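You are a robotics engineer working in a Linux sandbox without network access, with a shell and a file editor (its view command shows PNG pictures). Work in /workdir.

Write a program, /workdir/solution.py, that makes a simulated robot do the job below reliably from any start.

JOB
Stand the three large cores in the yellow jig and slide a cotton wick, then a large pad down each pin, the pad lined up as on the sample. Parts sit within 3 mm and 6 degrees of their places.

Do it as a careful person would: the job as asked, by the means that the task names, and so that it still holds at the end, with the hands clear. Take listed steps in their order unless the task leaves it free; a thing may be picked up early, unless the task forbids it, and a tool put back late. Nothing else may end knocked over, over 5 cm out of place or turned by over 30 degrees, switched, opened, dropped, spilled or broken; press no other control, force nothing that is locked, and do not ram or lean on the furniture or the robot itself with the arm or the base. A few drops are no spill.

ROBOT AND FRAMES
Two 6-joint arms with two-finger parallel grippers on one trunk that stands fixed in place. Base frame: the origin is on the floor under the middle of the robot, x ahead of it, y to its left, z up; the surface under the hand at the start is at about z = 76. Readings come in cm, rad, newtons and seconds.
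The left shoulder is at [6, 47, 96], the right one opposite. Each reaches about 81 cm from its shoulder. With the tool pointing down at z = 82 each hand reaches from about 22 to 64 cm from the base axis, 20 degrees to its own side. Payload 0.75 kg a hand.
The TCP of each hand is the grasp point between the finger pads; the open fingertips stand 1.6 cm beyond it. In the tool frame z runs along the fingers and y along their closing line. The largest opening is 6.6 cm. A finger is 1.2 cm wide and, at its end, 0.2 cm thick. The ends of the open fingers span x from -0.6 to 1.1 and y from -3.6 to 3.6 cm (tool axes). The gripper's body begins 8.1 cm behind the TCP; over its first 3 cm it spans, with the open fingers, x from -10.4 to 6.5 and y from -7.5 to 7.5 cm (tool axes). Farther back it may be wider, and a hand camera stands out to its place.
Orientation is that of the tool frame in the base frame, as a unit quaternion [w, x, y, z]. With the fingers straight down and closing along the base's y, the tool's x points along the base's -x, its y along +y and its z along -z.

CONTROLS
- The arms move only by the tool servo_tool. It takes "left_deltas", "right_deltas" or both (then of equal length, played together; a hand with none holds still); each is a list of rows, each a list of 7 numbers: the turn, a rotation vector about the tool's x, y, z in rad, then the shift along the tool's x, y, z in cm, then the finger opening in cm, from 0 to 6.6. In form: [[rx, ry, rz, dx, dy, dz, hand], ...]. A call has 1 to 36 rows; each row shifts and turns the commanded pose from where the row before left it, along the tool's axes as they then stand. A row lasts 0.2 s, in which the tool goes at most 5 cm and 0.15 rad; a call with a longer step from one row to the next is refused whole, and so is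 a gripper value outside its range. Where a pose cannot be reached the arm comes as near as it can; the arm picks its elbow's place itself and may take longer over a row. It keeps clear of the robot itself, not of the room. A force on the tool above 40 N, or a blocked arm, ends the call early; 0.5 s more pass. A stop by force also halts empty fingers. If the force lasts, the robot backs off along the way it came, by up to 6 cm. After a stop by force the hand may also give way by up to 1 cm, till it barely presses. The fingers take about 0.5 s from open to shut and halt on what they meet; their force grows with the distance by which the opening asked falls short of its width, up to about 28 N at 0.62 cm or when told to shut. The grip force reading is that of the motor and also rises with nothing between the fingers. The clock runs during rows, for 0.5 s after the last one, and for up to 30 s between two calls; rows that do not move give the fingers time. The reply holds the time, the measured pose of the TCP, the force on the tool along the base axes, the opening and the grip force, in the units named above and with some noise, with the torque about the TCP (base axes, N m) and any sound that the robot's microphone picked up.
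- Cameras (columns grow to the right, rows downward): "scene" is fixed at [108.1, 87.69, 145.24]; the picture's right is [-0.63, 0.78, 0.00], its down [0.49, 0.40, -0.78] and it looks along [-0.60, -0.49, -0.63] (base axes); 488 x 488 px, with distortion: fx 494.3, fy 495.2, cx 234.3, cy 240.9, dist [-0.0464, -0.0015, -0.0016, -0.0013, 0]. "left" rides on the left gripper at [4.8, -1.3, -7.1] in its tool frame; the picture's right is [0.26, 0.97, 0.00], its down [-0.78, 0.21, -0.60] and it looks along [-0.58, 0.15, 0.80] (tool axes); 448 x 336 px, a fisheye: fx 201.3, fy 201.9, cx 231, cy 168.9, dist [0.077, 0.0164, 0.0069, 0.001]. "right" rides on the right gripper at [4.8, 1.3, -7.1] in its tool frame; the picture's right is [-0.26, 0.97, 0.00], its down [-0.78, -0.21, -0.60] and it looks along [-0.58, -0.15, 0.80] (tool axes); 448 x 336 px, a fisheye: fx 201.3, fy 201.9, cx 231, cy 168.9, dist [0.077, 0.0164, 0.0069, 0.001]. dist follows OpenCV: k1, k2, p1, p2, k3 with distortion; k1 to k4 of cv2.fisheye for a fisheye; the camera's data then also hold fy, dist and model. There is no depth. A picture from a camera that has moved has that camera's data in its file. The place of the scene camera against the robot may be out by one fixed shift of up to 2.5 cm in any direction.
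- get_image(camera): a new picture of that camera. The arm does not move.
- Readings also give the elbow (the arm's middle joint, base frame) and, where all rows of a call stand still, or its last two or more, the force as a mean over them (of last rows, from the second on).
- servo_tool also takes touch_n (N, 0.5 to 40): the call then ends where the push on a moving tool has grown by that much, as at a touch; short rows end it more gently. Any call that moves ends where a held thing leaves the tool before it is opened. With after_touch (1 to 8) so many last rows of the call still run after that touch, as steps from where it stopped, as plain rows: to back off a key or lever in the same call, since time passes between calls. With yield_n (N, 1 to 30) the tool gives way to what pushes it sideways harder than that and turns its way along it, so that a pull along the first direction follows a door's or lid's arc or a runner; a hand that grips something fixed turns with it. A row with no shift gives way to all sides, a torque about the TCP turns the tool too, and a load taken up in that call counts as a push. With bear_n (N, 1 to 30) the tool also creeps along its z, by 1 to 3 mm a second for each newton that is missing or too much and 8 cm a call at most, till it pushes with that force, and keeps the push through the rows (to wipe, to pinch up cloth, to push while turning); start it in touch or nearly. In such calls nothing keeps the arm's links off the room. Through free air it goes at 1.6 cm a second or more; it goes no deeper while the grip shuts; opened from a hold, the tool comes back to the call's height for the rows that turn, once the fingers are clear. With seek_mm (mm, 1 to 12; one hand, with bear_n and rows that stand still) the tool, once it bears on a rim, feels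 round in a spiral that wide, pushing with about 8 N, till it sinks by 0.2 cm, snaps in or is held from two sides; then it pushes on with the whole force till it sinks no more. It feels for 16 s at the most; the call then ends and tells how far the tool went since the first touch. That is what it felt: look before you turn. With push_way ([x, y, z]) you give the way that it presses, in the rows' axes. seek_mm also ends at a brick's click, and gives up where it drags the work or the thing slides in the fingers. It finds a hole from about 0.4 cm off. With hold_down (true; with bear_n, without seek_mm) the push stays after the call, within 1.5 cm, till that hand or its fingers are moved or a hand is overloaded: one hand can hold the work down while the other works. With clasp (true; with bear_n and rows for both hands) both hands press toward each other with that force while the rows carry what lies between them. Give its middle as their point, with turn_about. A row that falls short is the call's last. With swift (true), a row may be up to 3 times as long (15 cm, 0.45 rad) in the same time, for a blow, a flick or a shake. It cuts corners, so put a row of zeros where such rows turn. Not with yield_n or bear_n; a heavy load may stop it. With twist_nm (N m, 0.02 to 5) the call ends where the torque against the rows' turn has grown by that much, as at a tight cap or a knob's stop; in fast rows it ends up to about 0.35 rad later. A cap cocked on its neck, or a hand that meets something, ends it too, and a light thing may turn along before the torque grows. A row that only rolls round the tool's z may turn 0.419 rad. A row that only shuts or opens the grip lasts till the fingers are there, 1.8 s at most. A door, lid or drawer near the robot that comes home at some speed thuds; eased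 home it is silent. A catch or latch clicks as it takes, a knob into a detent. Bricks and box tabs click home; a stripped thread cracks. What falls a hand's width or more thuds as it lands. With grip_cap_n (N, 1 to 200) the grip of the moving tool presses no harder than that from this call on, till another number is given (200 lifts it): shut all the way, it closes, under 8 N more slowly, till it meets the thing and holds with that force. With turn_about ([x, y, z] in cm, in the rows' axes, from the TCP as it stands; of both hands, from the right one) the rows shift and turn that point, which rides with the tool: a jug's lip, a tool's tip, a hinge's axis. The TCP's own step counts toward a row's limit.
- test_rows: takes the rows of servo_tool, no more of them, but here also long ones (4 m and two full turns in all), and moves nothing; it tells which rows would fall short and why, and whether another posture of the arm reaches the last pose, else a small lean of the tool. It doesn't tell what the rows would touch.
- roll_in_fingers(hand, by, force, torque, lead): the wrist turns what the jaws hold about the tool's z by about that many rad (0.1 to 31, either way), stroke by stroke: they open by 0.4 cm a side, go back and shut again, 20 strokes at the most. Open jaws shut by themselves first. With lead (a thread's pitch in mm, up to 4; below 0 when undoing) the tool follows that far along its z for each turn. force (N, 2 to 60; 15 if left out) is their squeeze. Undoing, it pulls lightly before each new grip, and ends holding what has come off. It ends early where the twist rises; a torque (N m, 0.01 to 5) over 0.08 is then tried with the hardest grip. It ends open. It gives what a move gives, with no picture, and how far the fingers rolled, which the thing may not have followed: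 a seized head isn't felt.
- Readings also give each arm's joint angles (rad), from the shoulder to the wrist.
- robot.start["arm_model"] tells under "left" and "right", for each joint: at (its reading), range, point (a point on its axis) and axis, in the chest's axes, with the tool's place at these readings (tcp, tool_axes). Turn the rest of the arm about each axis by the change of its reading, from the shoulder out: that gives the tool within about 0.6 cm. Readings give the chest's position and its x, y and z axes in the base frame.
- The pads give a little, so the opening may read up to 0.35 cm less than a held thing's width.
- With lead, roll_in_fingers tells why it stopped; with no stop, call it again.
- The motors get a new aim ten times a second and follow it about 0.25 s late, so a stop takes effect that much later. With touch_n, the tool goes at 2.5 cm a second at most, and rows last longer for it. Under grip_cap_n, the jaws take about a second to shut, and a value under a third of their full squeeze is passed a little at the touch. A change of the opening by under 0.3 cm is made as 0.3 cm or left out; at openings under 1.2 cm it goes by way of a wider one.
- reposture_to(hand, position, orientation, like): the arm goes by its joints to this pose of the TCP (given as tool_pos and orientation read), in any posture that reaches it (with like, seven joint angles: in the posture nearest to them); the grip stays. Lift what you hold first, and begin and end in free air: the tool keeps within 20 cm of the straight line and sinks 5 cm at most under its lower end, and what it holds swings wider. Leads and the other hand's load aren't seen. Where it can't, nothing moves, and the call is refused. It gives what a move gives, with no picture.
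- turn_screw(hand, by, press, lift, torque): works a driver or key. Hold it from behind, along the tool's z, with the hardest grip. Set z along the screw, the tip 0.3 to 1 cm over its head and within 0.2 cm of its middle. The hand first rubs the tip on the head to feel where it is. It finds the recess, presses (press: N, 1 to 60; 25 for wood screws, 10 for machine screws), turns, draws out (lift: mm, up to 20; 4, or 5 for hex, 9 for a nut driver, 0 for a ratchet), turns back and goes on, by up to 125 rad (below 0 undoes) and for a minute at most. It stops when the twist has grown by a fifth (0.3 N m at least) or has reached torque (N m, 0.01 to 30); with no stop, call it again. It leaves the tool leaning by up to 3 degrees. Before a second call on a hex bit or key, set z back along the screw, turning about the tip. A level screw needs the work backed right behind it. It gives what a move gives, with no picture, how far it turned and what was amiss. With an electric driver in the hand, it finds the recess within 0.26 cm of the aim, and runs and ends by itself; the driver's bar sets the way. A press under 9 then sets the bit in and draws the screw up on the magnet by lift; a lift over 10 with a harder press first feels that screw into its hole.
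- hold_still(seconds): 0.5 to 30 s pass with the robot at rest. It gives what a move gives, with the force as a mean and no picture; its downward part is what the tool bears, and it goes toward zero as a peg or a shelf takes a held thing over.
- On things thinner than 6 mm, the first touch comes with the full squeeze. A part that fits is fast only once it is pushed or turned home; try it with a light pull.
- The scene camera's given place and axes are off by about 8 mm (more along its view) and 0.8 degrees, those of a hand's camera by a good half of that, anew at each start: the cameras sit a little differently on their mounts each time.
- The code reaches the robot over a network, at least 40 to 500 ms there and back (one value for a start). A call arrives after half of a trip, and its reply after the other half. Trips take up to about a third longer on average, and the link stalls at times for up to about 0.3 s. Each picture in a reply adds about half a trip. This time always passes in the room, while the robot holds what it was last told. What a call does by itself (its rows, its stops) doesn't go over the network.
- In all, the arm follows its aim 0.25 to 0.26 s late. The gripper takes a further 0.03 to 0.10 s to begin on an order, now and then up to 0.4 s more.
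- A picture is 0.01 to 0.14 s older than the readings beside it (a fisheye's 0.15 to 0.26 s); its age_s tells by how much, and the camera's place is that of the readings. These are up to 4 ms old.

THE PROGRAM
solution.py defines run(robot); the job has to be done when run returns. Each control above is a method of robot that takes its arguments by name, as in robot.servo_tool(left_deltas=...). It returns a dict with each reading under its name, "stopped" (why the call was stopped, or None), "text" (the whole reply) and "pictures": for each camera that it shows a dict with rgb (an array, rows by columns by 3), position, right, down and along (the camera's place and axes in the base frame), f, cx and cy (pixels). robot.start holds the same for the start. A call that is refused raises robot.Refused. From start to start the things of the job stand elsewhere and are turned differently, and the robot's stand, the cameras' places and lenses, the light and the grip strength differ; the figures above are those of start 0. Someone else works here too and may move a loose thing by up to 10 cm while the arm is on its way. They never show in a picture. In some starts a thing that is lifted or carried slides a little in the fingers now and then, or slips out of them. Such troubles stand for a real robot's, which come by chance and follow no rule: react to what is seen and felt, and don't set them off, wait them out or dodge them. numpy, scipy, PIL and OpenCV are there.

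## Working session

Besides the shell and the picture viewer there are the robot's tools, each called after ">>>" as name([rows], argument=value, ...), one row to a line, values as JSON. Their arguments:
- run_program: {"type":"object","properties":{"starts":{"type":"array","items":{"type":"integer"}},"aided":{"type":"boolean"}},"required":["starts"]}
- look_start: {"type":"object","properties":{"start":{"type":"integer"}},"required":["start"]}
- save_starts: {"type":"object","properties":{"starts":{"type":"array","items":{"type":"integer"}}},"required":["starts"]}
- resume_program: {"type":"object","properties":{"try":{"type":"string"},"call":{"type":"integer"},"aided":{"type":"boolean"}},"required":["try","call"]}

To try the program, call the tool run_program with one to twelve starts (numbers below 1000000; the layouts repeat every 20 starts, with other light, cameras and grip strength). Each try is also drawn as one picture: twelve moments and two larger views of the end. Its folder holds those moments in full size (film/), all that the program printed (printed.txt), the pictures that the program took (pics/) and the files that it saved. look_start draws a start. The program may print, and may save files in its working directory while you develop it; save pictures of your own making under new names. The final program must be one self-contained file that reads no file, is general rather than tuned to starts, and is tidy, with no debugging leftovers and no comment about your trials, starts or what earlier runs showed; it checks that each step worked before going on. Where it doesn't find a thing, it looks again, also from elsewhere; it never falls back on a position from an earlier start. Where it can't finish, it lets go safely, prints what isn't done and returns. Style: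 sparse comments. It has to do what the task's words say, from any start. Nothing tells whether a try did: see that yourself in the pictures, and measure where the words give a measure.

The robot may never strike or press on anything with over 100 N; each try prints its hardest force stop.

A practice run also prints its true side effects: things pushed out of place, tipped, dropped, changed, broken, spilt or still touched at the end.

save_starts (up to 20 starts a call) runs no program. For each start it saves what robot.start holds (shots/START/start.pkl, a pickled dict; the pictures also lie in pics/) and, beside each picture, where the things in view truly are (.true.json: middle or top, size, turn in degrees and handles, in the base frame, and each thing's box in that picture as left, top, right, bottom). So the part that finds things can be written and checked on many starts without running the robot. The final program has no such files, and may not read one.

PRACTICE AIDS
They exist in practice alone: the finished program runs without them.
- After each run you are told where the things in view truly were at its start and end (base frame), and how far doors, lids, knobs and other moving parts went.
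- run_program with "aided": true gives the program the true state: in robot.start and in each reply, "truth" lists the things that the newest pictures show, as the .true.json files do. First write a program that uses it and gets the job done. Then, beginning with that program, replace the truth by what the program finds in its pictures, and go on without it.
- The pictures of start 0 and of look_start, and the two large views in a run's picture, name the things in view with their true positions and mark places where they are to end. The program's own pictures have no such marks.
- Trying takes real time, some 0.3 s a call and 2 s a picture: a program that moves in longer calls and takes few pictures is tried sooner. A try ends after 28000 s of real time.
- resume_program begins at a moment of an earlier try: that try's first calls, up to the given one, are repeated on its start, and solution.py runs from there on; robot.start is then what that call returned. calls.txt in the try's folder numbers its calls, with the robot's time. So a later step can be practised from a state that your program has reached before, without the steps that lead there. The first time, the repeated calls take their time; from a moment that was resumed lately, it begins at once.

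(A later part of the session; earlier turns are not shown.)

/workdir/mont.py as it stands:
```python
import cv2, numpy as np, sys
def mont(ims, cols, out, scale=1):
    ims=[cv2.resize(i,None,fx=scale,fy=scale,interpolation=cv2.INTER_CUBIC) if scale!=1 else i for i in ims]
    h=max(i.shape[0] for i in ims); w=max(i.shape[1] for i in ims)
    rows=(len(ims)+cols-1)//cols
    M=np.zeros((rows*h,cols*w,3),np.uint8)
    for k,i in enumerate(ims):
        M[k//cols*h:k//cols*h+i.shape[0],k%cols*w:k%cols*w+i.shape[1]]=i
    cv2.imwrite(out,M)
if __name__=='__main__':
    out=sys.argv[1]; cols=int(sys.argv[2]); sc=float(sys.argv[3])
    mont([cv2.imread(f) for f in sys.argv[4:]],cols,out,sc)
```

```bash
cd /workdir; cat src/e_bench.py src/a_geom.py
```

```text
# ---------------------------------------------------------------- moving about

PARKED = np.array([0.15, -0.3, 1.9, 0, 1.45, 0])
Move = collections.namedtuple("Move", "hand part grip hold goal stopover")


def weakest(a, b):
    return np.minimum(a, b) + 0.1 * (a + b)


def pick_path(T):
    return np.stack([T, T @ pose(-3 * Z), T @ pose(-7 * Z), pose(3.5 * Z) @ T], -3)


def place_path(T, height):
    return np.stack([T, pose(height / 2 * Z) @ T, pose((height + 1) * Z) @ T, T @ pose(-4 * Z)], -3)


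class Bench:
    """The two hands, the parts, and the ways between them."""

    def __init__(self, robot):
        self.hands = [Hand(robot, "left"), Hand(robot, "right")]
        self.parts, self.held, self.in_hand = [], None, None
        self.setbacks, self.random = 0, np.random.default_rng(0)

    def part_boxes(self, *without):
        return [b for part in self.parts if part not in (*without, self.held) for b in part.boxes()]

    def obstacles(self, hand, *without):
        return FIXTURES + CLUTTER + [hand.platform()] + self.part_boxes(*without)

    def body(self, hand):
        spheres = gripper_spheres(hand.side, hand.width if self.held else max(hand.opening, hand.width))
        if self.held is None:
            return spheres
        load = self.held.kind.spheres.copy()
        load[:, :3] = apply(self.in_hand, load[:, :3])
        return np.vstack([spheres, load])

    @staticmethod
    def is_parked(hand):
        return np.abs(hand.q - PARKED).max() < 0.15

    def route(self, hand, q):
        """Postures that lead to another, drawn back or raised as far as is needed; None if there are none."""
        spheres, boxes = self.body(hand), self.obstacles(hand)
        ends = gaps(hand.tool_at(np.array([hand.q, q])), spheres, boxes).min(-1)
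        back = hand.straight(hand.tool @ pose(-5 * Z))
        lifts = sorted(itertools.product((0, 0.06, 0.14, 0.27, 0.45), repeat=2), key=sum)
        starts = [hand.q] if back is None else [hand.q, back[-1]]
        for folded, start, lift in itertools.product((False, True), starts, lifts):
            knots = [hand.q, start, *(p - up * SHOULDER for p, up in zip((start, q), lift)), q]
            if folded:
                knots.insert(3, np.r_[(start[0] + q[0]) / 2, -0.1, 1.4, 0, 1.2, (start[5] + q[5]) / 2])
            path = hand.tool_at(np.vstack([np.linspace(a, b, int(np.abs(b - a).max() / 0.04) + 2)
                                           for a, b in zip(knots, knots[1:])]))
            away = norm(path[:, None, :3, 3] - path[[0, -1], :3, 3], axis=-1)
            needed = np.minimum((ends - 0.3 + 0.2 * away).min(1), 2)
            if all(np.all(gaps(path[k::4], spheres, boxes).min(-1) > needed[k::4]) for k in (2, 0, 1, 3)):
                return knots[1:]
        return None

    def travel(self, hand, q):
        """Takes a hand to a posture, with the other one out of the way."""
        for other in self.hands:
            if other is not hand and q is not PARKED and not self.is_parked(other):
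                self.travel(other, PARKED)
        knots = self.route(hand, q) if leeway(q) > -0.1 else None
        if knots is None:
            raise Trouble(f"there is no free way for the {hand.name} arm")
        hand.sweep(*knots)

    def viewpoint(self, hand, target, span, steep=(55, 70, 85), headings=range(0, 360, 20), near=None):
        """The handiest posture that shows a point beside the fingers from so far off, or None."""
        heading, slope, roll = grid(headings, steep, range(0, 360, 20)).T * DEG
        tools = (pose(target) @ turn(Z, heading) @ turn(Y, np.pi / 2 + slope) @ turn(Z, roll)
                 @ pose(-span * Z) @ turn(X, -0.38) @ inv(hand.mount))
        q = hand.joints(tools)
        room = leeway(q)
        cost = norm((q - (hand.q if near is None else near)) * (2, 2, 2, 1, 1, 0.6), axis=1)
        order = [i for i in np.argsort(cost - 3 * np.minimum(room, 0.3)) if room[i] > 0.03]
        spheres, boxes = self.body(hand), self.obstacles(hand)
        return next((q[i] for i in order if gaps(tools[i], spheres, boxes).min() > 2.5), None)

    def look(self, hand, target, span, **how):
        q = self.viewpoint(hand, target, span, **how)
        if q is None or self.route(hand, q) is None:
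            return None
        self.travel(hand, q)
        return hand.picture()

    def get_bearings(self, hand):
        """Finds the jig and calibrates a hand; gives the pictures that this took."""
        for x, y in ((0, 0), (-6, -10), (-6, 10), (6, 0)):
            view = self.look(hand, (x, y, 0), 30, steep=(65, 80))
            jig = view and spot_jig(view)
            if jig is not None:
                break
        else:
            raise Trouble("the jig was not found")
        hand.base, views, s = inv(jig) @ hand.base, [view], -hand.side
        tour = [((-5, 0, 0), 22, 50, 0, 3.5, 0), ((0, 0, 0), 19, 45, -60, 5, 0),
                ((-9, 14 * s, 0), 28, 80, -20, WIDE, 0), ((-2, 22 * s, 0), 28, 85, -60, WIDE, -2.6),
                ((-6, 4 * s, 0), 22, 85, 0, WIDE, -2.6)]
        for target, span, slope, heading, hand.opening, roll in tour:
            view = self.look(hand, target, span, steep=(slope - 8, slope), near=np.r_[hand.q[:5], roll],
                             headings=s * heading + np.array([-20, 0, 20]))
            views += [view] if view else []
            if len(views) == 4 and view and hand.find_fingers(views).support < 0.5:
                raise Trouble(f"the {hand.name} camera does not show the fingers")
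        for view in views:
            hand.mask_fingers(view)
            hand.calibrate(view, rough=True)
        for view in views:
            hand.mask_fingers(view)
        return views

    # ------------------------------------------------------------ choosing grips

    def ease(self, hand, paths, opening, boxes=None):
        """How comfortably a hand can go through each of these short paths; -inf where it cannot."""
        q = hand.joints(paths)
        room = leeway(q).min(-1)
        able = (room > 0) & (np.abs(q - q[..., :1, :]).max((-1, -2)) < 1)
        ease = np.where(able, np.minimum(room / 0.35, 1), -np.inf)
        if boxes is not None and able.any():
            spheres = gripper_spheres(hand.side, opening)
            gap = gaps(paths[able], spheres, boxes).min(1)
            tips = spheres[:, 2] > -2
            spare = np.minimum(gap[:, tips].min(1) / 0.3, gap[:, ~tips].min(1) / 1.2)
            ease[able] = np.where(spare > 0, ease[able] * np.minimum(0.2 + spare, 1), -np.inf)
        return ease

    def pick_ease(self, hand, part, tools, grip, exact=True):
        ease = self.ease(hand, pick_path(tools), grip.opening, self.obstacles(hand, part) if exact else None)
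        # After setbacks in a row, chance has a say, so that what failed is not just tried again.
        return ease * self.random.uniform(1 - np.clip(0.25 * (self.setbacks - 1), 0, 0.7), 1, ease.shape)

    def place_ease(self, hand, part, tools, grip, height, exact=True):
        boxes = self.obstacles(hand, part) if exact else None
        return self.ease(hand, place_path(tools, height), grip.opening, boxes)

    def plan(self, parts, goals):
        """The best next move: straight to a goal, or to a stopover on the table for a new grip."""
        kind = parts[0].kind
        grip = kind.grips[0]
        holds = kind.same[:, None] @ grip.holds
        takes = np.array([[self.pick_ease(hand, part, part.T @ holds, grip) for part in parts]
                          for hand in self.hands])[:, :, None]
        puts = np.array([[self.place_ease(hand, parts[0], goal @ holds, grip, kind.stroke).max(0)
                          for goal in goals] for hand in self.hands]) * grip.merit
        direct = weakest(takes, puts[:, None, :, None])
        h, p, g, side, k = np.unravel_index(direct.argmax(), direct.shape)
        best = (direct.max(), Move(self.hands[h], parts[p], grip, holds[side, k], g, None))
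        if best[0] < 0.5:
            g = puts.max((0, 2)).argmax()
            for part in sorted(parts, key=lambda part: norm(part.T[:3, 3] - goals[g][:3, 3])):
                ease, move = self.plan_stopover(part, self.ways_to_take(part), puts[:, g])
                if 0.6 * ease > best[0]:
                    best = (0.6 * ease, move)
                if ease > 0.5:
                    break
        if best[0] < 0:
            raise Trouble(f"no way was found to handle a {kind.name}")
        return best[1]

    def plan_adjustment(self, part, goal):
        """The handiest way to take hold of a part that is in its pocket or on its pin already."""
        grip = part.kind.grips[0]
        holds = (part.kind.same[:, None] @ grip.holds).reshape(-1, 4, 4)
        ease = np.array([self.pick_ease(hand, part, part.T @ holds, grip) for hand in self.hands])
        h, k = np.unravel_index((ease * np.tile(grip.merit, len(part.kind.same))).argmax(), ease.shape)
        if ease[h, k] < 0:
            raise Trouble(f"a {part.kind.name} cannot be taken hold of to put it right")
        return Move(self.hands[h], part, grip, holds[k], goal, None)

    def ways_to_take(self, part):
        """For each hand and grip, some of the holds that can be had, and their ease."""
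        ways = []
        for hand, grip in itertools.product(self.hands, part.kind.grips):
            holds = part.kind.same[:, None] @ grip.holds
            ease = (self.pick_ease(hand, part, part.T @ holds, grip) * grip.merit).ravel()
            able = np.flatnonzero(ease > 0)
            able = able[::len(able) // 12 + 1]
            if len(able):
                ways.append((hand, grip, holds.reshape(-1, 4, 4)[able], ease[able]))
        return ways

    def free_places(self, part):
        """Poses on the bare table for a part, resting as nearly as may be the way it is now."""
        kind = part.kind
        rests = (kind.rests[:, None] @ kind.same).reshape(-1, 4, 4)
        rest = rests[(rests[:, 2, :3] @ part.T[2, :3]).argmax()]
        x, y, yaw = grid(np.arange(-16, 4, 3), np.arange(-27, 36, 3), np.arange(0, 360, 20) * DEG).T
        places = pose(np.column_stack([x, y, 0 * x])) @ turn(Z, yaw) @ rest
        spheres = kind.spheres[::3]
        room = gaps(places, spheres, FIXTURES[1:] + CLUTTER + self.part_boxes(part)).min(1)
        edge = (apply(places, spheres[:, :3])[..., :2] - (-19, -31)).min((1, 2))
        return places[(room > 2) & (edge > 0)]

    def plan_stopover(self, part, ways, puts):
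        """The best place to lay a part down, so that a hand can take it in a hold that puts allows."""
        if not ways:
            return -np.inf, None
        main, places = part.kind.grips[0], self.free_places(part)
        moves = [(hand, part, grip, hold) for hand, grip, holds, _ in ways for hold in holds]

        def rate(places, exact):
            there = np.hstack([np.minimum(self.place_ease(hand, part, places[:, None] @ holds, grip, 2, exact), ease)
                               for hand, grip, holds, ease in ways])
            again = places[:, None, None] @ part.kind.same[:, None]
            onward = [np.minimum(self.pick_ease(hand, part, again @ main.holds[put > 0], main, exact), put[put > 0])
                      .max((1, 2), initial=-np.inf) for hand, put in zip(self.hands, puts)]
            carry = norm(places[:, :3, 3] - part.T[:3, 3], axis=1)
            return weakest(there.max(1), np.max(onward, 0)) - 0.003 * carry, there.argmax(1)

        rough = rate(places, False)[0]
        order = [i for i in np.argsort(-rough) if rough[i] > 0]
        best = (-np.inf, None)
        for first in range(0, min(len(order), 300), 10):
            some = places[order[first:first + 10]]
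            ease, way = rate(some, True)
            k = ease.argmax()
            if ease[k] > best[0]:
                best = (ease[k], Move(*moves[way[k]], None, some[k]))
            if best[0] > 0.8 * rough[order[first]]:
                break
        return best
"""Stands the three large cores in the yellow jig, then slides a wick and a pad down each pin.

Poses are 4x4 matrices in cm, in the jig's frame: its origin is on the table under the middle
of the jig, its y runs along the row of pockets. Each arm is calibrated against the jig with its
own camera, and every part is located by fitting its outline to the pictures.
"""
import collections
import contextlib
import copy
import functools
import itertools

import cv2
import numpy as np
from numpy.linalg import inv, norm
from scipy.spatial.transform import Rotation

X, Y, Z = np.eye(3)
DEG = np.pi / 180
def log(*a): pass  #D


class Trouble(Exception):
    """A step did not work."""


# ---------------------------------------------------------------- poses

def rot(v):
    v = np.asarray(v, float)
    a = norm(v, axis=-1)[..., None, None] / np.pi
    k = np.cross(np.eye(3), v[..., None, :])
    return np.eye(3) + np.sinc(a) * k + 0.5 * np.sinc(a / 2) ** 2 * k @ k


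def pose(p=(0, 0, 0), R=np.eye(3)):
    p, R = np.asarray(p, float), np.asarray(R, float)
    T = np.zeros(np.broadcast_shapes(p.shape[:-1], R.shape[:-2]) + (4, 4))
    T[..., :3, :3], T[..., :3, 3], T[..., 3, 3] = R, p, 1
    return T


def turn(axis, angle):
    return pose(R=rot(np.multiply.outer(angle, axis)))


def step(x):
    """The pose for a shift and a rotation vector."""
    x = np.asarray(x, float)
    return pose(x[..., :3], rot(x[..., 3:]))


def unstep(T):
    w = Rotation.from_matrix(T[..., :3, :3].reshape(-1, 3, 3)).as_rotvec()
    return np.concatenate([T[..., :3, 3], w.reshape(T.shape[:-2] + (3,))], -1)


def apply(T, points):
    return np.asarray(points) @ T[..., :3, :3].swapaxes(-1, -2) + T[..., None, :3, 3]


def between(A, B, t):
    return A @ step(np.multiply.outer(t, unstep(inv(A) @ B)))


def unit(v):
    return v / (norm(v, axis=-1, keepdims=True) + 1e-12)


def grid(*axes):
    return np.stack(np.meshgrid(*axes, indexing="ij"), -1).reshape(-1, len(axes)).astype(float)


def spread(*sigmas):
    return np.diag(np.square(np.hstack(sigmas)))


def linearise(f, x):
    r = f(x + 1e-5 * np.eye(len(x) + 1, len(x), -1))
    return r[0], (r[1:] - r[0]).T / 1e-5


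def free_in(frame, T, *sigmas):
    """The covariance, in its own frame, of a pose that may shift and turn so much in another."""
    A = inv(T) @ frame
    J = linearise(lambda d: unstep(A @ step(d) @ inv(A)), np.zeros(6))[1]
    return J @ spread(*sigmas) @ J.T


# ---------------------------------------------------------------- arm geometry

UPPER, FORE, TOOL, BEND = 30.594, 30.0, 20.0, 0.1974
Q_LOW = np.array([-3.0, -1.75, 0.42, -2.4, 0.22, -3.0])
Q_HIGH = np.array([3.0, 1.17, 2.9, 2.4, 2.1, 3.0])


def forward(side, q):
    """The tool's pose in the base frame; side is 1 for the right arm and -1 for the left."""
    q = np.moveaxis(q, -1, 0)
    return (pose((6, -47 * side, 96)) @ turn(Z, side * q[0]) @ turn(Y, q[1] + BEND)
            @ pose(UPPER * Z) @ turn(Y, q[2] - BEND) @ pose(FORE * Z) @ turn(Z, side * q[3])
            @ turn(Y, q[4]) @ turn(Z, side * q[5]) @ pose(TOOL * Z))


def backward(side, T):
    x, y, z = np.moveaxis(T[..., :3, 3] - TOOL * T[..., :3, 2] - (6, -47 * side, 96), -1, 0)
    heading, out = np.arctan2(y, x), np.hypot(x, y)
    elbow = np.arccos(np.clip((out**2 + z**2 - UPPER**2 - FORE**2) / (2 * UPPER * FORE), -1, 1))
    lean = np.arctan2(out, z) - np.arctan2(FORE * np.sin(elbow), UPPER + FORE * np.cos(elbow))
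    M = turn(Y, -lean - elbow) @ turn(Z, -heading) @ T
    return np.stack([side * heading, lean - BEND, elbow + BEND,
                     side * np.arctan2(M[..., 1, 2], M[..., 0, 2]),
                     np.arccos(np.clip(M[..., 2, 2], -1, 1)),
                     side * np.arctan2(M[..., 2, 1], -M[..., 2, 0])], -1)


def leeway(q):
    """How far, in rad, a posture is from the nearest joint limit or stretched pose."""
    return np.minimum(q - Q_LOW, Q_HIGH - q).min(-1)


def gripper_spheres(side, opening):
    """Rows of x, y, z, radius that cover a hand, in its tool frame."""
    rows = []
    for depth, s, across in grid([0, 0.6, 1.3, 2.1, 3, 4, 5.2, 6.5, 8], (-1, 1), (0, 0.5, 1)):
        x = (1 - across) * max(-0.2 - 0.36 * depth, -2.6) + across * (0.85 + 0.2 * depth)
        for y in (0.1 + 0.1 * depth, 0.25 + 0.43 * depth):
            rows.append([x, s * (opening / 2 + y), 1.55 - depth, 0.1 + 0.04 * depth])
    return np.vstack([rows,
                      grid((-2.3, 0, 2.3), np.linspace(-7.2, 7.2, 9), (-8.4, -11), [0.8]),
                      grid(np.linspace(-10.1, -4, 5), (-1.9, 0, 1.9), (-8.4, -10.4, -12.5), [0.8]),
                      grid((4.2, 6.1), (1.3 * side - 0.9, 1.3 * side + 0.9), (-7.2, -9), [0.8]),
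                      grid([0], [0], (-13, -16.5, -20), [4.6])])


def box(centre, half, T=np.eye(4)):
    return inv(T @ pose(centre)), np.array(half, float)


def distance(points, boxes):
    nearest = np.full(len(points), np.inf)
    for into, half in boxes:
        x, y, z = np.moveaxis(np.abs(apply(into, points)) - half, -1, 0)
        outside = np.sqrt(np.maximum(x, 0) ** 2 + np.maximum(y, 0) ** 2 + np.maximum(z, 0) ** 2)
        nearest = np.minimum(nearest, outside + np.minimum(np.maximum(np.maximum(x, y), z), 0))
    return nearest


def gaps(T, spheres, boxes):
    """The gap between the boxes and each sphere, for each pose in T that carries the spheres."""
    points = apply(T, spheres[:, :3])
    return distance(points.reshape(-1, 3), boxes).reshape(points.shape[:-1]) - spheres[:, 3]


def blocked(points, eye, boxes):
    """Which points have a box between them and the eye."""
    hit = np.zeros(len(points), bool)
    for into, half in boxes:
        start = apply(into, points)
        ends = (np.array([-half, half])[:, None] - start) / (apply(into, [eye]) - start + 1e-9)
        enter, leave = ends.min(0).max(1), ends.max(0).min(1)
        hit |= (np.maximum(enter, 0) < np.minimum(leave, 1))
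    return hit
```

```bash
cd /workdir; cat src/b_vision.py; cat dbg.py; cat lines.sh; cat exp6.py; cat dev.py
```

```text
# ---------------------------------------------------------------- pictures and outline fitting

LIGHT, YELLOW, WHITE, EITHER = range(4)  # EITHER is WHITE, with no side known to be brighter


class View:
    """A fisheye picture and the pose it was taken from."""

    def __init__(self, picture, T):
        self.T, self.k, self.screens = T, picture["dist"], []
        self.f = np.array([picture["f"], picture["fy"]])
        self.c = np.array([picture["cx"], picture["cy"]])
        self.rgb = picture["rgb"].astype(np.float32)
        r, g, b = np.moveaxis(self.rgb, -1, 0)
        self.planes = np.dstack([0.45 * (r + g) + 0.1 * b, 0.7 * (r - b), np.minimum(r, b)])
        soft = cv2.GaussianBlur(self.planes, (0, 0), 1.2)
        slope = np.stack([np.gradient(soft, axis=1), np.gradient(soft, axis=0)], -1)
        self.slope = slope / (norm(slope, axis=-1, keepdims=True) + 5)
        v, u = np.indices(r.shape)
        self.free = np.pad(np.hypot(u - self.c[0], v - self.c[1])[3:-3, 3:-3] < 232, 3)

    def at(self, T):
        other = copy.copy(self)
        other.T = T
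        return other

    def project(self, points):
        C = apply(inv(self.T), points)
        r = np.hypot(C[..., 0], C[..., 1]) + 1e-12
        t = np.minimum(np.arctan2(r, C[..., 2]), 1.5)
        bent = t * (1 + t * t * np.polyval(self.k[::-1], t * t))
        return C[..., :2] * (bent / r)[..., None] * self.f + self.c

    def pixel(self, uv):
        rows, columns = self.free.shape
        index = np.clip(np.rint(uv).astype(int), 0, (columns - 1, rows - 1))
        return index[..., 1], index[..., 0]

    def sees(self, points):
        return self.free[self.pixel(self.project(points))] & ~blocked(points, self.T[:3, 3], self.screens)

    def behind(self, screens):
        """The same view, leaving out what these boxes hide."""
        other = copy.copy(self)
        other.screens = screens
        return other

    def hide(self, points, margin=2):
        """Leaves out what lies behind the hull of these points."""
        mask = np.zeros(self.free.shape, np.uint8)
        hull = cv2.convexHull(np.rint(self.project(points)).astype(np.int32))
        cv2.fillConvexPoly(mask, hull, 1)
        cv2.polylines(mask, [hull], True, 1, 2 * margin)
        self.free = self.free & (mask == 0)

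    def sample(self, image, uv):
        uv = uv.astype(np.float32)
        return cv2.remap(image, uv[..., 0], uv[..., 1], cv2.INTER_LINEAR)

    def normals(self, edges, T):
        """Where the edge points fall, and the picture's direction towards their brighter side."""
        uv, along, bright = (self.project(apply(T, edges[:, :3] + 0.01 * d))
                             for d in (0, edges[:, 3:6], edges[:, 6:9]))
        n = unit((along - uv)[:, ::-1] * (-1, 1))
        return uv, n * np.sign((n * (bright - uv)).sum(1))[:, None]

    def match(self, edges, poses):
        """How well the outline agrees with the picture at each of some similar poses."""
        n = self.normals(edges, poses[0])[1]
        v, u = self.pixel(self.project(apply(poses, edges[:, :3])))
        agree = (self.slope[v, u, np.minimum(edges[:, 9], WHITE).astype(int)] * n).sum(-1)
        agree = np.where(edges[:, 9] == EITHER, np.abs(agree), agree)
        return np.where(self.free[v, u], agree, 0.1).mean(-1)

    def snap(self, edges, T, reach):
        """The nearest picture edge to each outline point: place, normal and weight."""
        uv, n = self.normals(edges, T)
        s, i = np.arange(-reach - 1.5, reach + 1.6, 0.5), np.arange(len(edges))
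        line = uv[:, None] + s[:, None] * n[:, None]
        beside = n[:, None, ::-1] * (-1, 1)
        level = sum(self.sample(self.planes, line + d * beside) for d in (-1, 0, 1)) / 3
        level = level[i, :, np.minimum(edges[:, 9], WHITE).astype(int)]
        s, rise = s[2:-2], (level[:, 4:] - level[:, :-4]) / 2
        rise = np.where(edges[:, 9:] == EITHER, np.abs(rise), rise)
        peak = (rise[:, 1:-1] >= rise[:, :-2]) & (rise[:, 1:-1] >= rise[:, 2:])
        merit = peak * np.sqrt(np.maximum(rise[:, 1:-1], 0)) * np.exp(-0.5 * (s[1:-1] / reach) ** 2)
        k = merit.argmax(1) + 1
        a, b, c = rise[i, k - 1], rise[i, k], rise[i, k + 1]
        found = uv + n * (s[k] + np.clip((c - a) / (8 * b - 4 * a - 4 * c + 1e-6), -0.5, 0.5))[:, None]
        good = (b > 3.5) & peak[i, k - 1] & self.free[self.pixel(found)]
        return found, n, good * np.minimum(b / 12, 1)


class Fit:
    """The pose near T, within the covariance, at which outlines best fit their views."""

    def __init__(self, pairs, T, covariance, reaches=(5, 4, 3, 2, 2), start=None):
        prior = inv(covariance)
        x = np.zeros(6) if start is None else unstep(inv(T) @ start)
        for reach in reaches:
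            self.T, rows = T @ step(x), []
            for view, outline in pairs:
                edges = outline((inv(self.T) @ view.T)[:3, 3])
                edges = edges[view.sees(apply(self.T, edges[:, :3]))]
                if len(edges):
                    found, n, weight = view.snap(edges, self.T, reach)
                    r, J = linearise(lambda d: ((view.project(apply(self.T @ step(d), edges[:, :3]))
                                                 - found) * n).sum(-1), np.zeros(6))
                    rows.append(np.column_stack([J, r, weight]))
            rows = np.vstack(rows + [np.zeros((1, 8))])
            J, r, weight, d = rows[:, :6], rows[:, 6], rows[:, 7], np.zeros(6)
            for _ in range(8):
                w = weight / np.sqrt(1 + ((r + J @ d) * 4 / reach) ** 2)
                A = J * w[:, None]
                d = -np.linalg.solve(A.T @ A + prior, A.T @ (r * w) + prior @ x)
            x, miss = unstep(inv(T) @ self.T @ step(d)), r + J @ d
        self.T, self.rows = T @ step(x), np.column_stack([A, miss * w])
        self.covariance = inv(A.T @ A + prior)
        self.count = len(rows) - 1
        self.support = np.sum((weight > 0) & (np.abs(miss) < 0.9)) / max(self.count, 20)


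def search(pairs, T, covariance):
    """Like Fit, for a pose that may be many pixels off."""
    random, root = np.random.default_rng(0), np.linalg.cholesky(covariance)
    outlines = [(view, outline((inv(T) @ view.T)[:3, 3])) for view, outline in pairs]
    outlines = [(view, edges[~blocked(apply(T, edges[:, :3]), view.T[:3, 3], view.screens)])
                for view, edges in outlines]
    kept = np.zeros((1, 6))
    for width, count, keep in ((1.2, 2500, 30), (0.3, 900, 12), (0.12, 600, 4)):
        tried = np.vstack([kept, kept[random.integers(len(kept), size=count)]
                           + width * random.standard_normal((count, 6))])
        poses = T @ step(tried @ root.T)
        merit = sum(view.match(edges[::len(edges) // 90 + 1], poses) for view, edges in outlines if len(edges))
        kept = tried[np.argsort(0.002 * (tried**2).sum(1) - merit / len(pairs))[:keep]]
    fits = [Fit(pairs, T, covariance, start=T @ step(root @ x)) for x in kept]
    return max(fits, key=lambda fit: fit.support)


# ---------------------------------------------------------------- outlines
# An outline is a table of points, each with its tangent, its brighter side and a colour plane,
# for an eye at a given place in the thing's own frame.

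def line(a, b, bright, plane, count, trim=0.15):
    a, b = np.array(a, float), np.array(b, float)
    points = a + np.linspace(trim, norm(b - a) - trim, count)[:, None] * unit(b - a)
    return np.hstack([points, np.tile(np.r_[unit(b - a), bright, plane], (count, 1))])


@functools.lru_cache(None)
def oval(a, b, power, count):
    """Points round a superellipse, and its outward normals there."""
    angle = (np.arange(count) + 0.5) * 2 * np.pi / count
    way = np.column_stack([np.cos(angle), np.sin(angle), 0 * angle])
    way /= norm(way, power, axis=1, keepdims=True)
    return way * (a, b, 0), unit(np.sign(way) * np.abs(way) ** (power - 1) / (a, b, 1))


def rim(shape, z, sign, plane, count):
    points, out = oval(*shape, count)
    return np.column_stack([points + z * Z, np.cross(Z, out), -sign * out, np.full(count, plane)])


def flanks(shape, low, high, eye, sign, plane, count):
    """The two lines where an upright oval rod turns away from the eye."""
    points, out = oval(*shape, 180)
    front = ((eye - points) * out).sum(1) > 0
    return np.vstack([np.empty((0, 10))]
                     + [line(points[i] + low * Z, points[i] + high * Z, -sign * out[i], plane, count)
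                        for i in np.flatnonzero(front != np.roll(front, 1))])


def cap(shape, z, up, eye, plane, count):
    """The part of a pale rod's end that stands against the background."""
    edges = rim(shape, z, 1, plane, count)
    front = ((eye - edges[:, :3]) * edges[:, 6:9]).sum(1) < 0
    shown = up * (eye[2] - z) > 0
    if not shown:
        edges[:, 6:9] = 0.3 * edges[:, 6:9] - up * Z
    return edges[front != shown]


def pad_outline(eye):
    shape, end, steep = (2.185, 1.245, 2.72), np.sign(eye[2]), (abs(eye[2]) - 1.7) / norm(eye[:2])
    edges = [flanks(shape, -1.6, 1.6, eye, 1, EITHER, 12)]
    edges += [cap(shape, up * 1.64, up, eye, EITHER, 40) for up in (-1, 1)]
    if steep > 0.35:
        face = rim((2.13, 1.195, 2.72), end * 1.71, 1, EITHER, 24)
        edges.append(face[face[:, 6:8] @ unit(eye[:2]) < -0.3])
    if steep > 0.9:
        edges.append(rim((0.44, 0.44, 2), end * 1.56, -1, WHITE, 12))
    return np.vstack(edges)


def squashed(outline, axis, ratio):
    scale = np.eye(3) + (ratio - 1) * np.outer(axis, axis)

    def narrower(eye):
        edges = outline(inv(scale) @ eye)
        return np.hstack([(edges[:, :9].reshape(-1, 3) @ scale).reshape(-1, 9), edges[:, 9:]])
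    return narrower


def wick_outline(eye):
    shape = (0.4, 0.4, 2)
    edges = [flanks(shape, -1.18, 1.18, eye, 1, EITHER, 12)]
    for up in (-1, 1):
        edges.append(cap(shape, up * 1.18, up, eye, EITHER, 16))
        if up * eye[2] > 1.2 + 0.4 * norm(eye[:2]):
            edges.append(rim((0.21, 0.21, 2), up * 1.18, -1, WHITE, 10))
    return np.vstack(edges)


PIN_TIP = 4.6
CORE_SOLID = [box((0.1, 0, -2.5), (1.8, 0.7, 2.1)), box((0, 0, -1.3), (1.5, 1.0, 0.9)),
              box((0, 0, -0.18), (1.85, 0.9, 0.1))]
LABEL = np.array([[-1.377, 0.834, -3.86], [1.257, 0.834, -3.86], [1.257, 0.834, -2.35], [-1.377, 0.834, -2.35]])


def core_outline(eye):
    flange, ball = (2.192, 1.22, 2.72), (PIN_TIP - 0.165) * Z
    sight = unit(eye - ball)
    out = rot(np.outer(np.linspace(-0.9, 0.9, 5), sight)) @ unit(Z - sight[2] * sight)
    edges = [flanks((0.15, 0.15, 2), 1.5, PIN_TIP - 0.1, eye, 1, EITHER, 12),
             np.column_stack([ball + 0.15 * out, np.cross(sight, out), -out, np.full(len(out), EITHER)]),
             cap(flange, -0.03, 1, eye, WHITE, 40), cap(flange, -0.37, -1, eye, WHITE, 40),
             flanks((1.782, 1.026, 3), -2.1, -0.7, eye, -1, LIGHT, 6)]
    if eye[1] > 0.3 * norm(eye):
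        edges += [line(a, b, LABEL.mean(0) - (a + b) / 2, LIGHT, 8, 0.25)
                  for a, b in zip(LABEL, np.roll(LABEL, 1, 0))]
    edges = np.vstack(edges)
    return edges[~blocked(edges[:, :3], eye, CORE_SOLID)]


POCKETS = (-6.6, 0.0, 6.6)
RACK = np.array([-10.51, -4.5, 0.0])
SAMPLE = np.array([0.5, 18.7, 0.0])


def station_outline(eye):
    hx, hy, top, foot = 1.9, 9.79, 2.953, 0.43
    rack, edges = RACK + 0.593 * Z, []
    for s in (-1, 1):
        flank, end = s * eye[0] > hx + 0.3, s * eye[1] > hy + 0.3
        edges += [line((s * hx, -hy, top), (s * hx, hy, top), -s * X, LIGHT if flank else YELLOW, 36),
                  line((-hx, s * hy, top), (hx, s * hy, top), -s * Y, LIGHT if end else YELLOW, 12),
                  line(rack + (s * 1.288, -6.4, 0), rack + (s * 1.288, 6.4, 0), -s * X, WHITE, 22),
                  line(rack + (-1.288, s * 6.4, 0), rack + (1.288, s * 6.4, 0), -s * Y, WHITE, 8)]
        for t in (-1, 1):
            if end != (t * eye[0] > hx + 0.3):
                edges.append(line((t * hx, s * hy, foot), (t * hx, s * hy, top),
                                  -t * X if end else -s * Y, YELLOW, 7))
        if end:
            edges.append(line((-hx, s * hy, foot), (hx, s * hy, foot), Z, YELLOW, 10))
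        if s * eye[1] > 0:
            edges.append(line((-2.2, s * 11.39, 0.33), (2.2, s * 11.39, 0.33), -s * Y, WHITE, 10))
        for y in POCKETS:
            if s * eye[0] > 0.6 * eye[2]:
                edges.append(line((s * 1.068, y - 2, top), (s * 1.068, y + 2, top), s * X, LIGHT, 7))
            if s * (eye[1] - y) > 0.6 * eye[2]:
                edges.append(line((-1, y + s * 2.014, top), (1, y + s * 2.014, top), s * Y, LIGHT, 5))
        if eye[0] < -6:
            z = 1.643 + s * 0.629
            edges += [line((-hx, s * 3.535, 1), (-hx, s * 3.535, 2.3), s * Y, YELLOW, 4),
                      line((-hx, -3.5, z), (-hx, 3.5, z), s * Z, YELLOW, 10)]
    return np.vstack(edges)


def finger_outline(opening):
    def outline(eye):
        edges = []
        for s in (-1, 1):
            far, near = np.array([[-0.155, s * opening / 2, 1.6], [0.827, s * opening / 2, 1.6]])
            outer = near + s * 0.187 * Y
            edges += [line(far, far + 4.5 * np.array([-0.363, s * 0.101, -1]), -X, LIGHT, 20, 0.25),
                      line(outer, outer + 3 * np.array([0.203, s * 0.434, -1]), X, LIGHT, 14, 0.25)]
            if opening / 2 > s * eye[1] + 0.4:
                edges.append(line(far, near, Z, LIGHT, 5, 0.25))
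        return np.vstack(edges)
    return outline


def finger_hull(s, opening):
    depth = np.linspace(0, 9.1, 8)[:, None]
    points = np.vstack([(-0.155, 0, 1.6) + depth * (-0.363, 0.101, -1),
                        (0.827, 0, 1.6) + depth * (0.203, 0.101, -1),
                        (0.827, 0.187, 1.6) + depth * (0.203, 0.434, -1)])
    return (points + opening / 2 * Y) * (1, s, 1)


def plan_view(view, image, height, centre, half, cell):
    """The image laid flat at a height: rows run along x and columns along y."""
    xs, ys = (np.arange(c - h, c + h, cell) for c, h in zip(centre, half))
    points = grid(xs, ys, [height]).reshape(len(xs), len(ys), 3)
    uv = view.project(points)
    return view.sample(image, uv), view.free[view.pixel(uv)], points


def spot_jig(view):
    """The rough pose of the one yellow bar of the jig's size in a picture, or None."""
    r, g, b = np.moveaxis(view.rgb, -1, 0)
    yellow = ((np.minimum(r, g) > 1.45 * b + 12) & (np.abs(r - g) < 0.25 * r)).astype(np.float32)
    flat, _, points = plan_view(view, yellow, 2.2, (0, 0), (30, 40), 0.25)
    best = (0.4, None)
    for yaw in np.arange(-24, 25, 4) * DEG:
        cells = np.abs(apply(turn(Z, -yaw), grid(*[np.arange(-56, 57) / 4] * 2, [0])))
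        inside = (cells[:, 0] < 2) & (cells[:, 1] < 9.8)
        around = (cells[:, 0] < 5.5) & (cells[:, 1] < 13) & ~((cells[:, 0] < 3) & (cells[:, 1] < 11))
        kernel = inside / inside.sum() - 1.5 * around / around.sum()
        merit = cv2.filter2D(flat, -1, kernel.reshape(113, 113).astype(np.float32))
        at = np.unravel_index(merit.argmax(), merit.shape)
        if merit[at] > best[0]:
            best = (merit[at], pose(points[at] * (1, 1, 0)) @ turn(Z, yaw))
    return best[1]



import pickle, time, traceback
np.set_printoptions(precision=2, suppress=True, linewidth=170, legacy='1.25')
LOG, NOW, ORIGIN, CALLS, LINES = [], [0], [None], [0], []
_picture, _read = Hand.picture, Hand.read
def log(*a): LINES.append('%.0f ' % NOW[0] + ' '.join(str(x) for x in a))
def note(**k): LOG.append(dict(k='note', t=NOW[0], **k))
def delta(A, B):
    d = unstep(inv(A) @ B); return np.r_[(A[:3, :3] @ d[:3]).round(2), (A[:3, :3] @ d[3:] / DEG).round(1)]
def describe(hold): return '%d%s' % (round(np.degrees(np.arccos(-hold[2, 2]))), 't' if hold[2, 0] > 0 else 'd')
NAMES = {'core': 'large core', 'pad': 'large pad', 'wick': 'cotton wick'}
def against(kind, T, view):
    ts = [t for t in (getattr(view, 'truth', None) or []) if t['name'] == NAMES[kind.name]]
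    if not ts or ORIGIN[0] is None: return None
    t = min(ts, key=lambda t: norm(np.array(t['centre']) - ORIGIN[0] - T[:3, 3]))
    return (np.array(t['centre']) - ORIGIN[0] - T[:3, 3]).round(2), t.get('tilt'), round(np.degrees(np.arccos(min(1, abs(T[2, 2]))))), round((t['yaw'] - np.degrees(np.arctan2(T[1, 0], T[0, 0])) + 90) % 180 - 90)
class Spy:
    def __init__(self, robot): self.robot, self.start, self.Refused = robot, robot.start, robot.Refused
    def __getstate__(self): return {}
    def __getattr__(self, name):
        if name.startswith('__'): raise AttributeError(name)
        def call(**k):
            CALLS[0] += 1; self.last = getattr(self.robot, name)(**k); return self.last
        return call
def picture(self, *a, **k):
    view = _picture(self, *a, **k); r = self.robot.last
    view.truth = r.get('truth'); view.n = sum(e['k'] == 'pic' for e in LOG)
    LOG.append(dict(k='pic', n=view.n, hand=self.name, pic=r['pictures'][self.name], q=view.q, width=view.width, T=view.T, tool=self.tool,
                    x=self.x, base=self.base, mount=self.mount, truth=view.truth, t=NOW[0]))
    return view
def read(self, reply):
    _read(self, reply); NOW[0] = reply['time_s']; self.reply = {k: v for k, v in reply.items() if k != 'pictures'}
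    if reply.get('stopped'): log('STOP', reply['stopped'])
    LOG.append(dict(k='read', hand=self.name, q=self.q, reply=self.reply, aim=self.drive.aim if hasattr(self, 'drive') else None))
Hand.picture, Hand.read = picture, read
STATES = {}
def checkpoint(job):
    if globals().get('STOP_AFTER', 99) <= len(STATES) or NOW[0] > 1800 or sum('TROUBLE' in l for l in LINES) > globals().get('MAX_TROUBLES', 4): raise SystemError('enough')
    STATES[CALLS[0]] = dict(hands=[dict({k: v for k, v in h.__dict__.items() if k not in ('robot', 'drive')}, drive=dict(h.drive.__dict__), sightings=list(h.sightings)) for h in job.hands],
                            parts=[(p.kind.name, p.T, p.placed, next((i for i, s in enumerate(job.stacks) if p in s), None)) for p in job.parts], origin=ORIGIN[0])
    log('CHECKPOINT', CALLS[0], 'cpu %.0f' % time.process_time())
def restore(job, state):
    kinds = {k.name: k for k in (CORE, WICK, PAD)}; job.parts = []; ORIGIN[0] = state['origin']
    for h, s in zip(job.hands, state['hands']):
        s = dict(s); h.drive.__dict__.update(s.pop('drive')); h.__dict__.update(s)
    for name, T, placed, i in state['parts']:
        p = Part(kinds[name], T); p.placed = placed; job.parts.append(p)
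        if i is not None: job.stacks[i].append(p); job.stacks[i].sort(key=lambda p: ORDER.index(p.kind))
if 'RESUME' in globals():
    CALLS[0] = RESUME_CALL
    Job.begin = lambda self: restore(self, RESUME)
_run = run
def run(robot):
    w = [t['centre'] for t in robot.start.get('truth') or [] if t['name'] == 'cotton wick']
    if w and 'RESUME' not in globals(): ORIGIN[0] = np.array([w[0][0] + 10.5, next(y for y in (-12, -7, -2, 3, 8) if min(abs(w[0][1] + 4.5 - y - k * 3.6) for k in (-1, 0, 1)) < .12), 76])
    try: _run(Spy(robot))
    except SystemError: print("cut")
    except Exception: print(traceback.format_exc()[-900:])
    pickle.dump(LOG, open('log.pkl', 'wb')); pickle.dump(STATES, open('states.pkl', 'wb')); open('lines.txt', 'w').write('\n'.join(LINES) + '\n')
#!/bin/bash
d=$(ls -d /workdir/runs/${1:-*}* | tail -1)
sed 's/array//g; s/  */ /g; s/\[ /[/g; s/ \]/]/g; s/[(),]//g; s/0\././g; s/\. / /g' $d/lines.txt | cut -c1-170

def clasp(self, hand, part, grip):
    if part.kind is not PAD: return _clasp(self, hand, part, grip)
    T = inv(hand.tool) @ part.T
    if not TESTED:
        TESTED.append(1)
        for k in (dict(opening=grip.width - 0.4), dict(opening=grip.width - 0.8), dict(opening=grip.opening), dict(opening=0, grip_cap_n=2), dict(opening=0, grip_cap_n=2), dict(opening=0, grip_cap_n=4), dict(opening=0, grip_cap_n=4), dict(opening=grip.opening, grip_cap_n=12)):
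            hand.grip(**k); v = hand.picture()
            log('  test', k, v.n, hand.width, hand.reply[hand.name + '_finger_force'], against(PAD, part.T, v))
    hand.grip(grip.width - 0.5, grip_cap_n=12)
    log('  grip', hand.width, hand.reply[hand.name + '_finger_force'], hand.force)
    self.held, self.in_hand, self.glimpses = part, pose(-T[1, 3] * Y) @ T, []
    self.gripped = self.in_hand, free_in(PINCH, self.in_hand, 0.05, 0.03, 0.05, 0.015, 0.025, 0.015) + ROLL
TESTED, _clasp, Job.clasp = [], Job.clasp, clasp
def slide_home(self, hand, goal):
    if self.held.kind is not PAD: return _slide(self, hand, goal)
    for h in (3.3, 2.4, 1.2, -0.15):
        if h < self.height_over(hand, goal) - 0.2:
            hand.glide(self.tool_for(goal, h), 0.35, learn=False); self.track(hand)
            log('  down', h, delta(goal, hand.tool @ self.in_hand), hand.force)
_slide, Job.slide_home = Job.slide_home, slide_home
def work(self):
    self.begin(); self.hunt(RACK)
    for count in (1, 2):
        for stage, kind in enumerate(ORDER):
            while sum(len(stack) > stage for stack in self.stacks) < count:
                checkpoint(self)
                try: self.move_one(kind)
                except Trouble as trouble:
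                    log('TROUBLE', trouble); self.recover()
Job.work = work
MAX_TROUBLES = 1
import pickle,glob,time,sys,os
for f in sorted(glob.glob('/workdir/src/[a-y]_*.py')): exec(compile(open(f).read(),f,'exec'))
from mont import mont
np.set_printoptions(precision=3,suppress=True,linewidth=170)
def draw(view,items,sc=2,crop=None):
    im=cv2.resize(np.ascontiguousarray(view.rgb[...,::-1]).astype(np.uint8),None,fx=sc,fy=sc,interpolation=cv2.INTER_CUBIC)
    m=cv2.resize(view.free.astype(np.uint8),None,fx=sc,fy=sc,interpolation=cv2.INTER_NEAREST)
    cv2.drawContours(im,cv2.findContours(m,cv2.RETR_LIST,cv2.CHAIN_APPROX_NONE)[0],-1,(120,60,0),1)
    allp=[]
    for outline,T in items:
        E=outline((inv(T)@view.T)[:3,3]); f,n,w=view.snap(E,T,2); uv=view.project(apply(T,E[:,:3])); allp.append(uv)
        for p,ok in zip(uv,(w>0)&(np.abs(((f-uv)*n).sum(1))<.9)):
            if np.abs(p).max()<2000: cv2.circle(im,tuple(int(v) for v in np.round(((p+.5)*sc-.5)*8)),8,(0,0,255) if ok else (255,0,255),-1,cv2.LINE_AA,3)
    if crop:
        c=((allp[0].max(0)+allp[0].min(0))/2*sc).astype(int); im=cv2.getRectSubPix(im,(crop,crop),(float(c[0]),float(c[1])))
    return im
def truth_pose(t,O):
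    x=rot([0,0,t.get('yaw',0)*DEG])[:,0]; z=np.cross(x,Z)*np.sin(t.get('tilt',0)*DEG)+Z*np.cos(t.get('tilt',0)*DEG)
    return pose(np.array(t['centre'])-O,np.stack([x,np.cross(z,x),z],1))
class Fake:
    def get_image(s,camera): return s.e['reply']
def zoom(view,P,half,size=330,gamma=.75):
    a=unit(P-view.T[:3,3]); r=unit(np.cross(a,Z+1e-3)); d=np.cross(a,r); s=np.linspace(-half,half,size)
    uv=view.project(P+s[None,:,None]*r+s[:,None,None]*d).astype(np.float32)
    im=np.clip(cv2.remap(view.rgb,uv[...,0],uv[...,1],cv2.INTER_CUBIC),0,255)[...,::-1]
    im=np.ascontiguousarray((255*(im/255)**gamma).astype(np.uint8))
    def to(Q):
        v=Q-view.T[:3,3]; v=v/(v@a)[...,None]*norm(P-view.T[:3,3]); return (np.stack([v@r,v@d],-1)+half)/(2*half)*(size-1)
    return im,to
def zdraw(view,outline,T,half,size=330):
    im,to=zoom(view,T[:3,3],half,size); E=outline((inv(T)@view.T)[:3,3]); f,n,w=view.snap(E,T,2); P=apply(T,E[:,:3]); uv=view.project(P)
    for p,ok,s in zip(to(P),(w>0)&(np.abs(((f-uv)*n).sum(1))<.9),view.sees(P)):
        cv2.circle(im,tuple(int(v) for v in np.round(p*8)),10,(255,100,0) if not s else (0,0,255) if ok else (255,0,255),-1,cv2.LINE_AA,3)
    return im
def load_vs():
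    out=[]
    for run,p,T,free,th in pickle.load(open('/workdir/vs.pkl','rb')):
        v=View(p,T); v.free=free; v.run=run; v.th=th; out.append(v)
    return out
def load_run(run):
    run=sorted(glob.glob('/workdir/runs/*/log.pkl'))[-1] if run=='last' else f'/workdir/runs/{run}/log.pkl'
    return pickle.load(open(run,'rb'))
def view_of(e):
    v=View(e['pic'],e['T']); v.q,v.width,v.whole,v.tool,v.truth,v.n=e['q'],e['width'],v.free,e['tool'],e['truth'],e['n']
    for s in(-1,1): v.hide(apply(e['tool'],finger_hull(s,v.width)))
    return v
def fit_dims(groups,outline,keys,rounds=3):
    Ts=[T for vs,T in groups]
    for it in range(rounds):
        H=np.diag([1/.3**2 if k[-1]!='n' else 1/.5**2 for k in keys]); g=np.zeros(len(keys)); sup=[]
        for i,(vs,T0) in enumerate(groups):
            f=Fit([(v,outline) for v in vs],T0,spread([.2]*3,[.04]*3),(4,3,2,2),start=Ts[i]); T=Ts[i]=f.T; sup.append(f.support); R=[]
            for v in vs:
                eye=(inv(T)@v.T)[:3,3]; E=outline(eye); fd,n,w=v.snap(E,T,2); w=w*v.sees(apply(T,E[:,:3]))
                res=lambda E,d:((v.project(apply(T@step(d),E[:,:3]))-fd)*n).sum(-1)
                r,J=linearise(lambda d:res(E,d),np.zeros(6)); D=[]
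                for k in keys:
                    DIM[k]+=1e-5; E2=outline(eye); DIM[k]-=1e-5
                    D.append(np.clip((res(E2,np.zeros(6))-r)/1e-5,-60,60) if len(E2)==len(E) else 0*r)
                R.append(np.column_stack([J,*D,r])*(w/np.sqrt(1+(r/.5)**2))[:,None])
            R=np.vstack(R); M=R.T@R; M[:6,:6]+=inv(spread([.06]*3,[.02]*3)); pr=inv(spread([.06]*3,[.02]*3))@unstep(inv(T0)@T); M[:6,-1]+=pr; M[-1,:6]+=pr
            S=M[6:,6:]-M[6:,:6]@inv(M[:6,:6])@M[:6,6:]; H+=S[:-1,:-1]; g+=S[:-1,-1]
        d=-np.linalg.solve(H,g)
        for k,x in zip(keys,d): DIM[k]+=x
        print({k:round(float(DIM[k]),3) for k in keys},np.round(sup,2))
    print('off',np.array([unstep(inv(T0)@T) for (vs,T0),T in zip(groups,Ts)]).round(2))
    return Ts
def fake_bench(s):
    class R: start=pickle.load(open(f'/workdir/shots/{s}/start.pkl','rb'))
    jig,cs,ps=pickle.load(open('/workdir/layouts.pkl','rb'))[s]; b=Bench(R)
    for h in b.hands: h.base=pose((-jig[0],-jig[1],-76))
    b.parts=[Part(K,pose((x-jig[0],y-jig[1],0))@turn(Z,yaw*DEG)@K.rests[0]) for K,L in((CORE,cs),(PAD,ps)) for x,y,yaw in L]
    b.parts+=[Part(WICK,pose(RACK+(0,k*3.6,1.8))) for k in(-1,0,1)]
    return b
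def describe(hold):
    return '%d%s'%(round(np.degrees(np.arccos(abs(hold[2,2]))) if 0 else np.degrees(np.arccos(-hold[2,2]))),'t' if hold[2,0]>0 else 'd')
def load_states(run):
    run=sorted(glob.glob('/workdir/runs/*/states.pkl'))[-1] if run=='last' else f'/workdir/runs/{run}/states.pkl'
    return pickle.load(open(run,'rb'))
def fake_job(state):
    class R: start=pickle.load(open('/workdir/shots/0/start.pkl','rb'))
    job=Job(R); kinds={k.name:k for k in(CORE,WICK,PAD)}
    for h,s in zip(job.hands,state['hands']):
        s=dict(s); h.drive.__dict__.update(s.pop('drive')); h.__dict__.update(s)
    for name,T,placed,i in state['parts']:
        p=Part(kinds[name],T); p.placed=placed; job.parts.append(p)
        if i is not None: job.stacks[i].append(p); job.stacks[i].sort(key=lambda p: ORDER.index(p.kind))
    return job
def survey_views(run):
    L=[e for e in load_run(run) if e['k']=='pic']; S=load_states(run); job=fake_job(S[min(S)]); vs=[]
    for e in L[:12]:
        v=view_of(e); job.hands[e['hand']=='right'].mask_fingers(v); vs.append(v)
    return job,vs,S[min(S)]['origin']
def note(**k): pass
def checkpoint(j): pass
def delta(A,B):
    d=unstep(inv(A)@B); return np.r_[(A[:3,:3]@d[:3]).round(2),(A[:3,:3]@d[3:]/DEG).round(1)]
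def against(*a): return None
```

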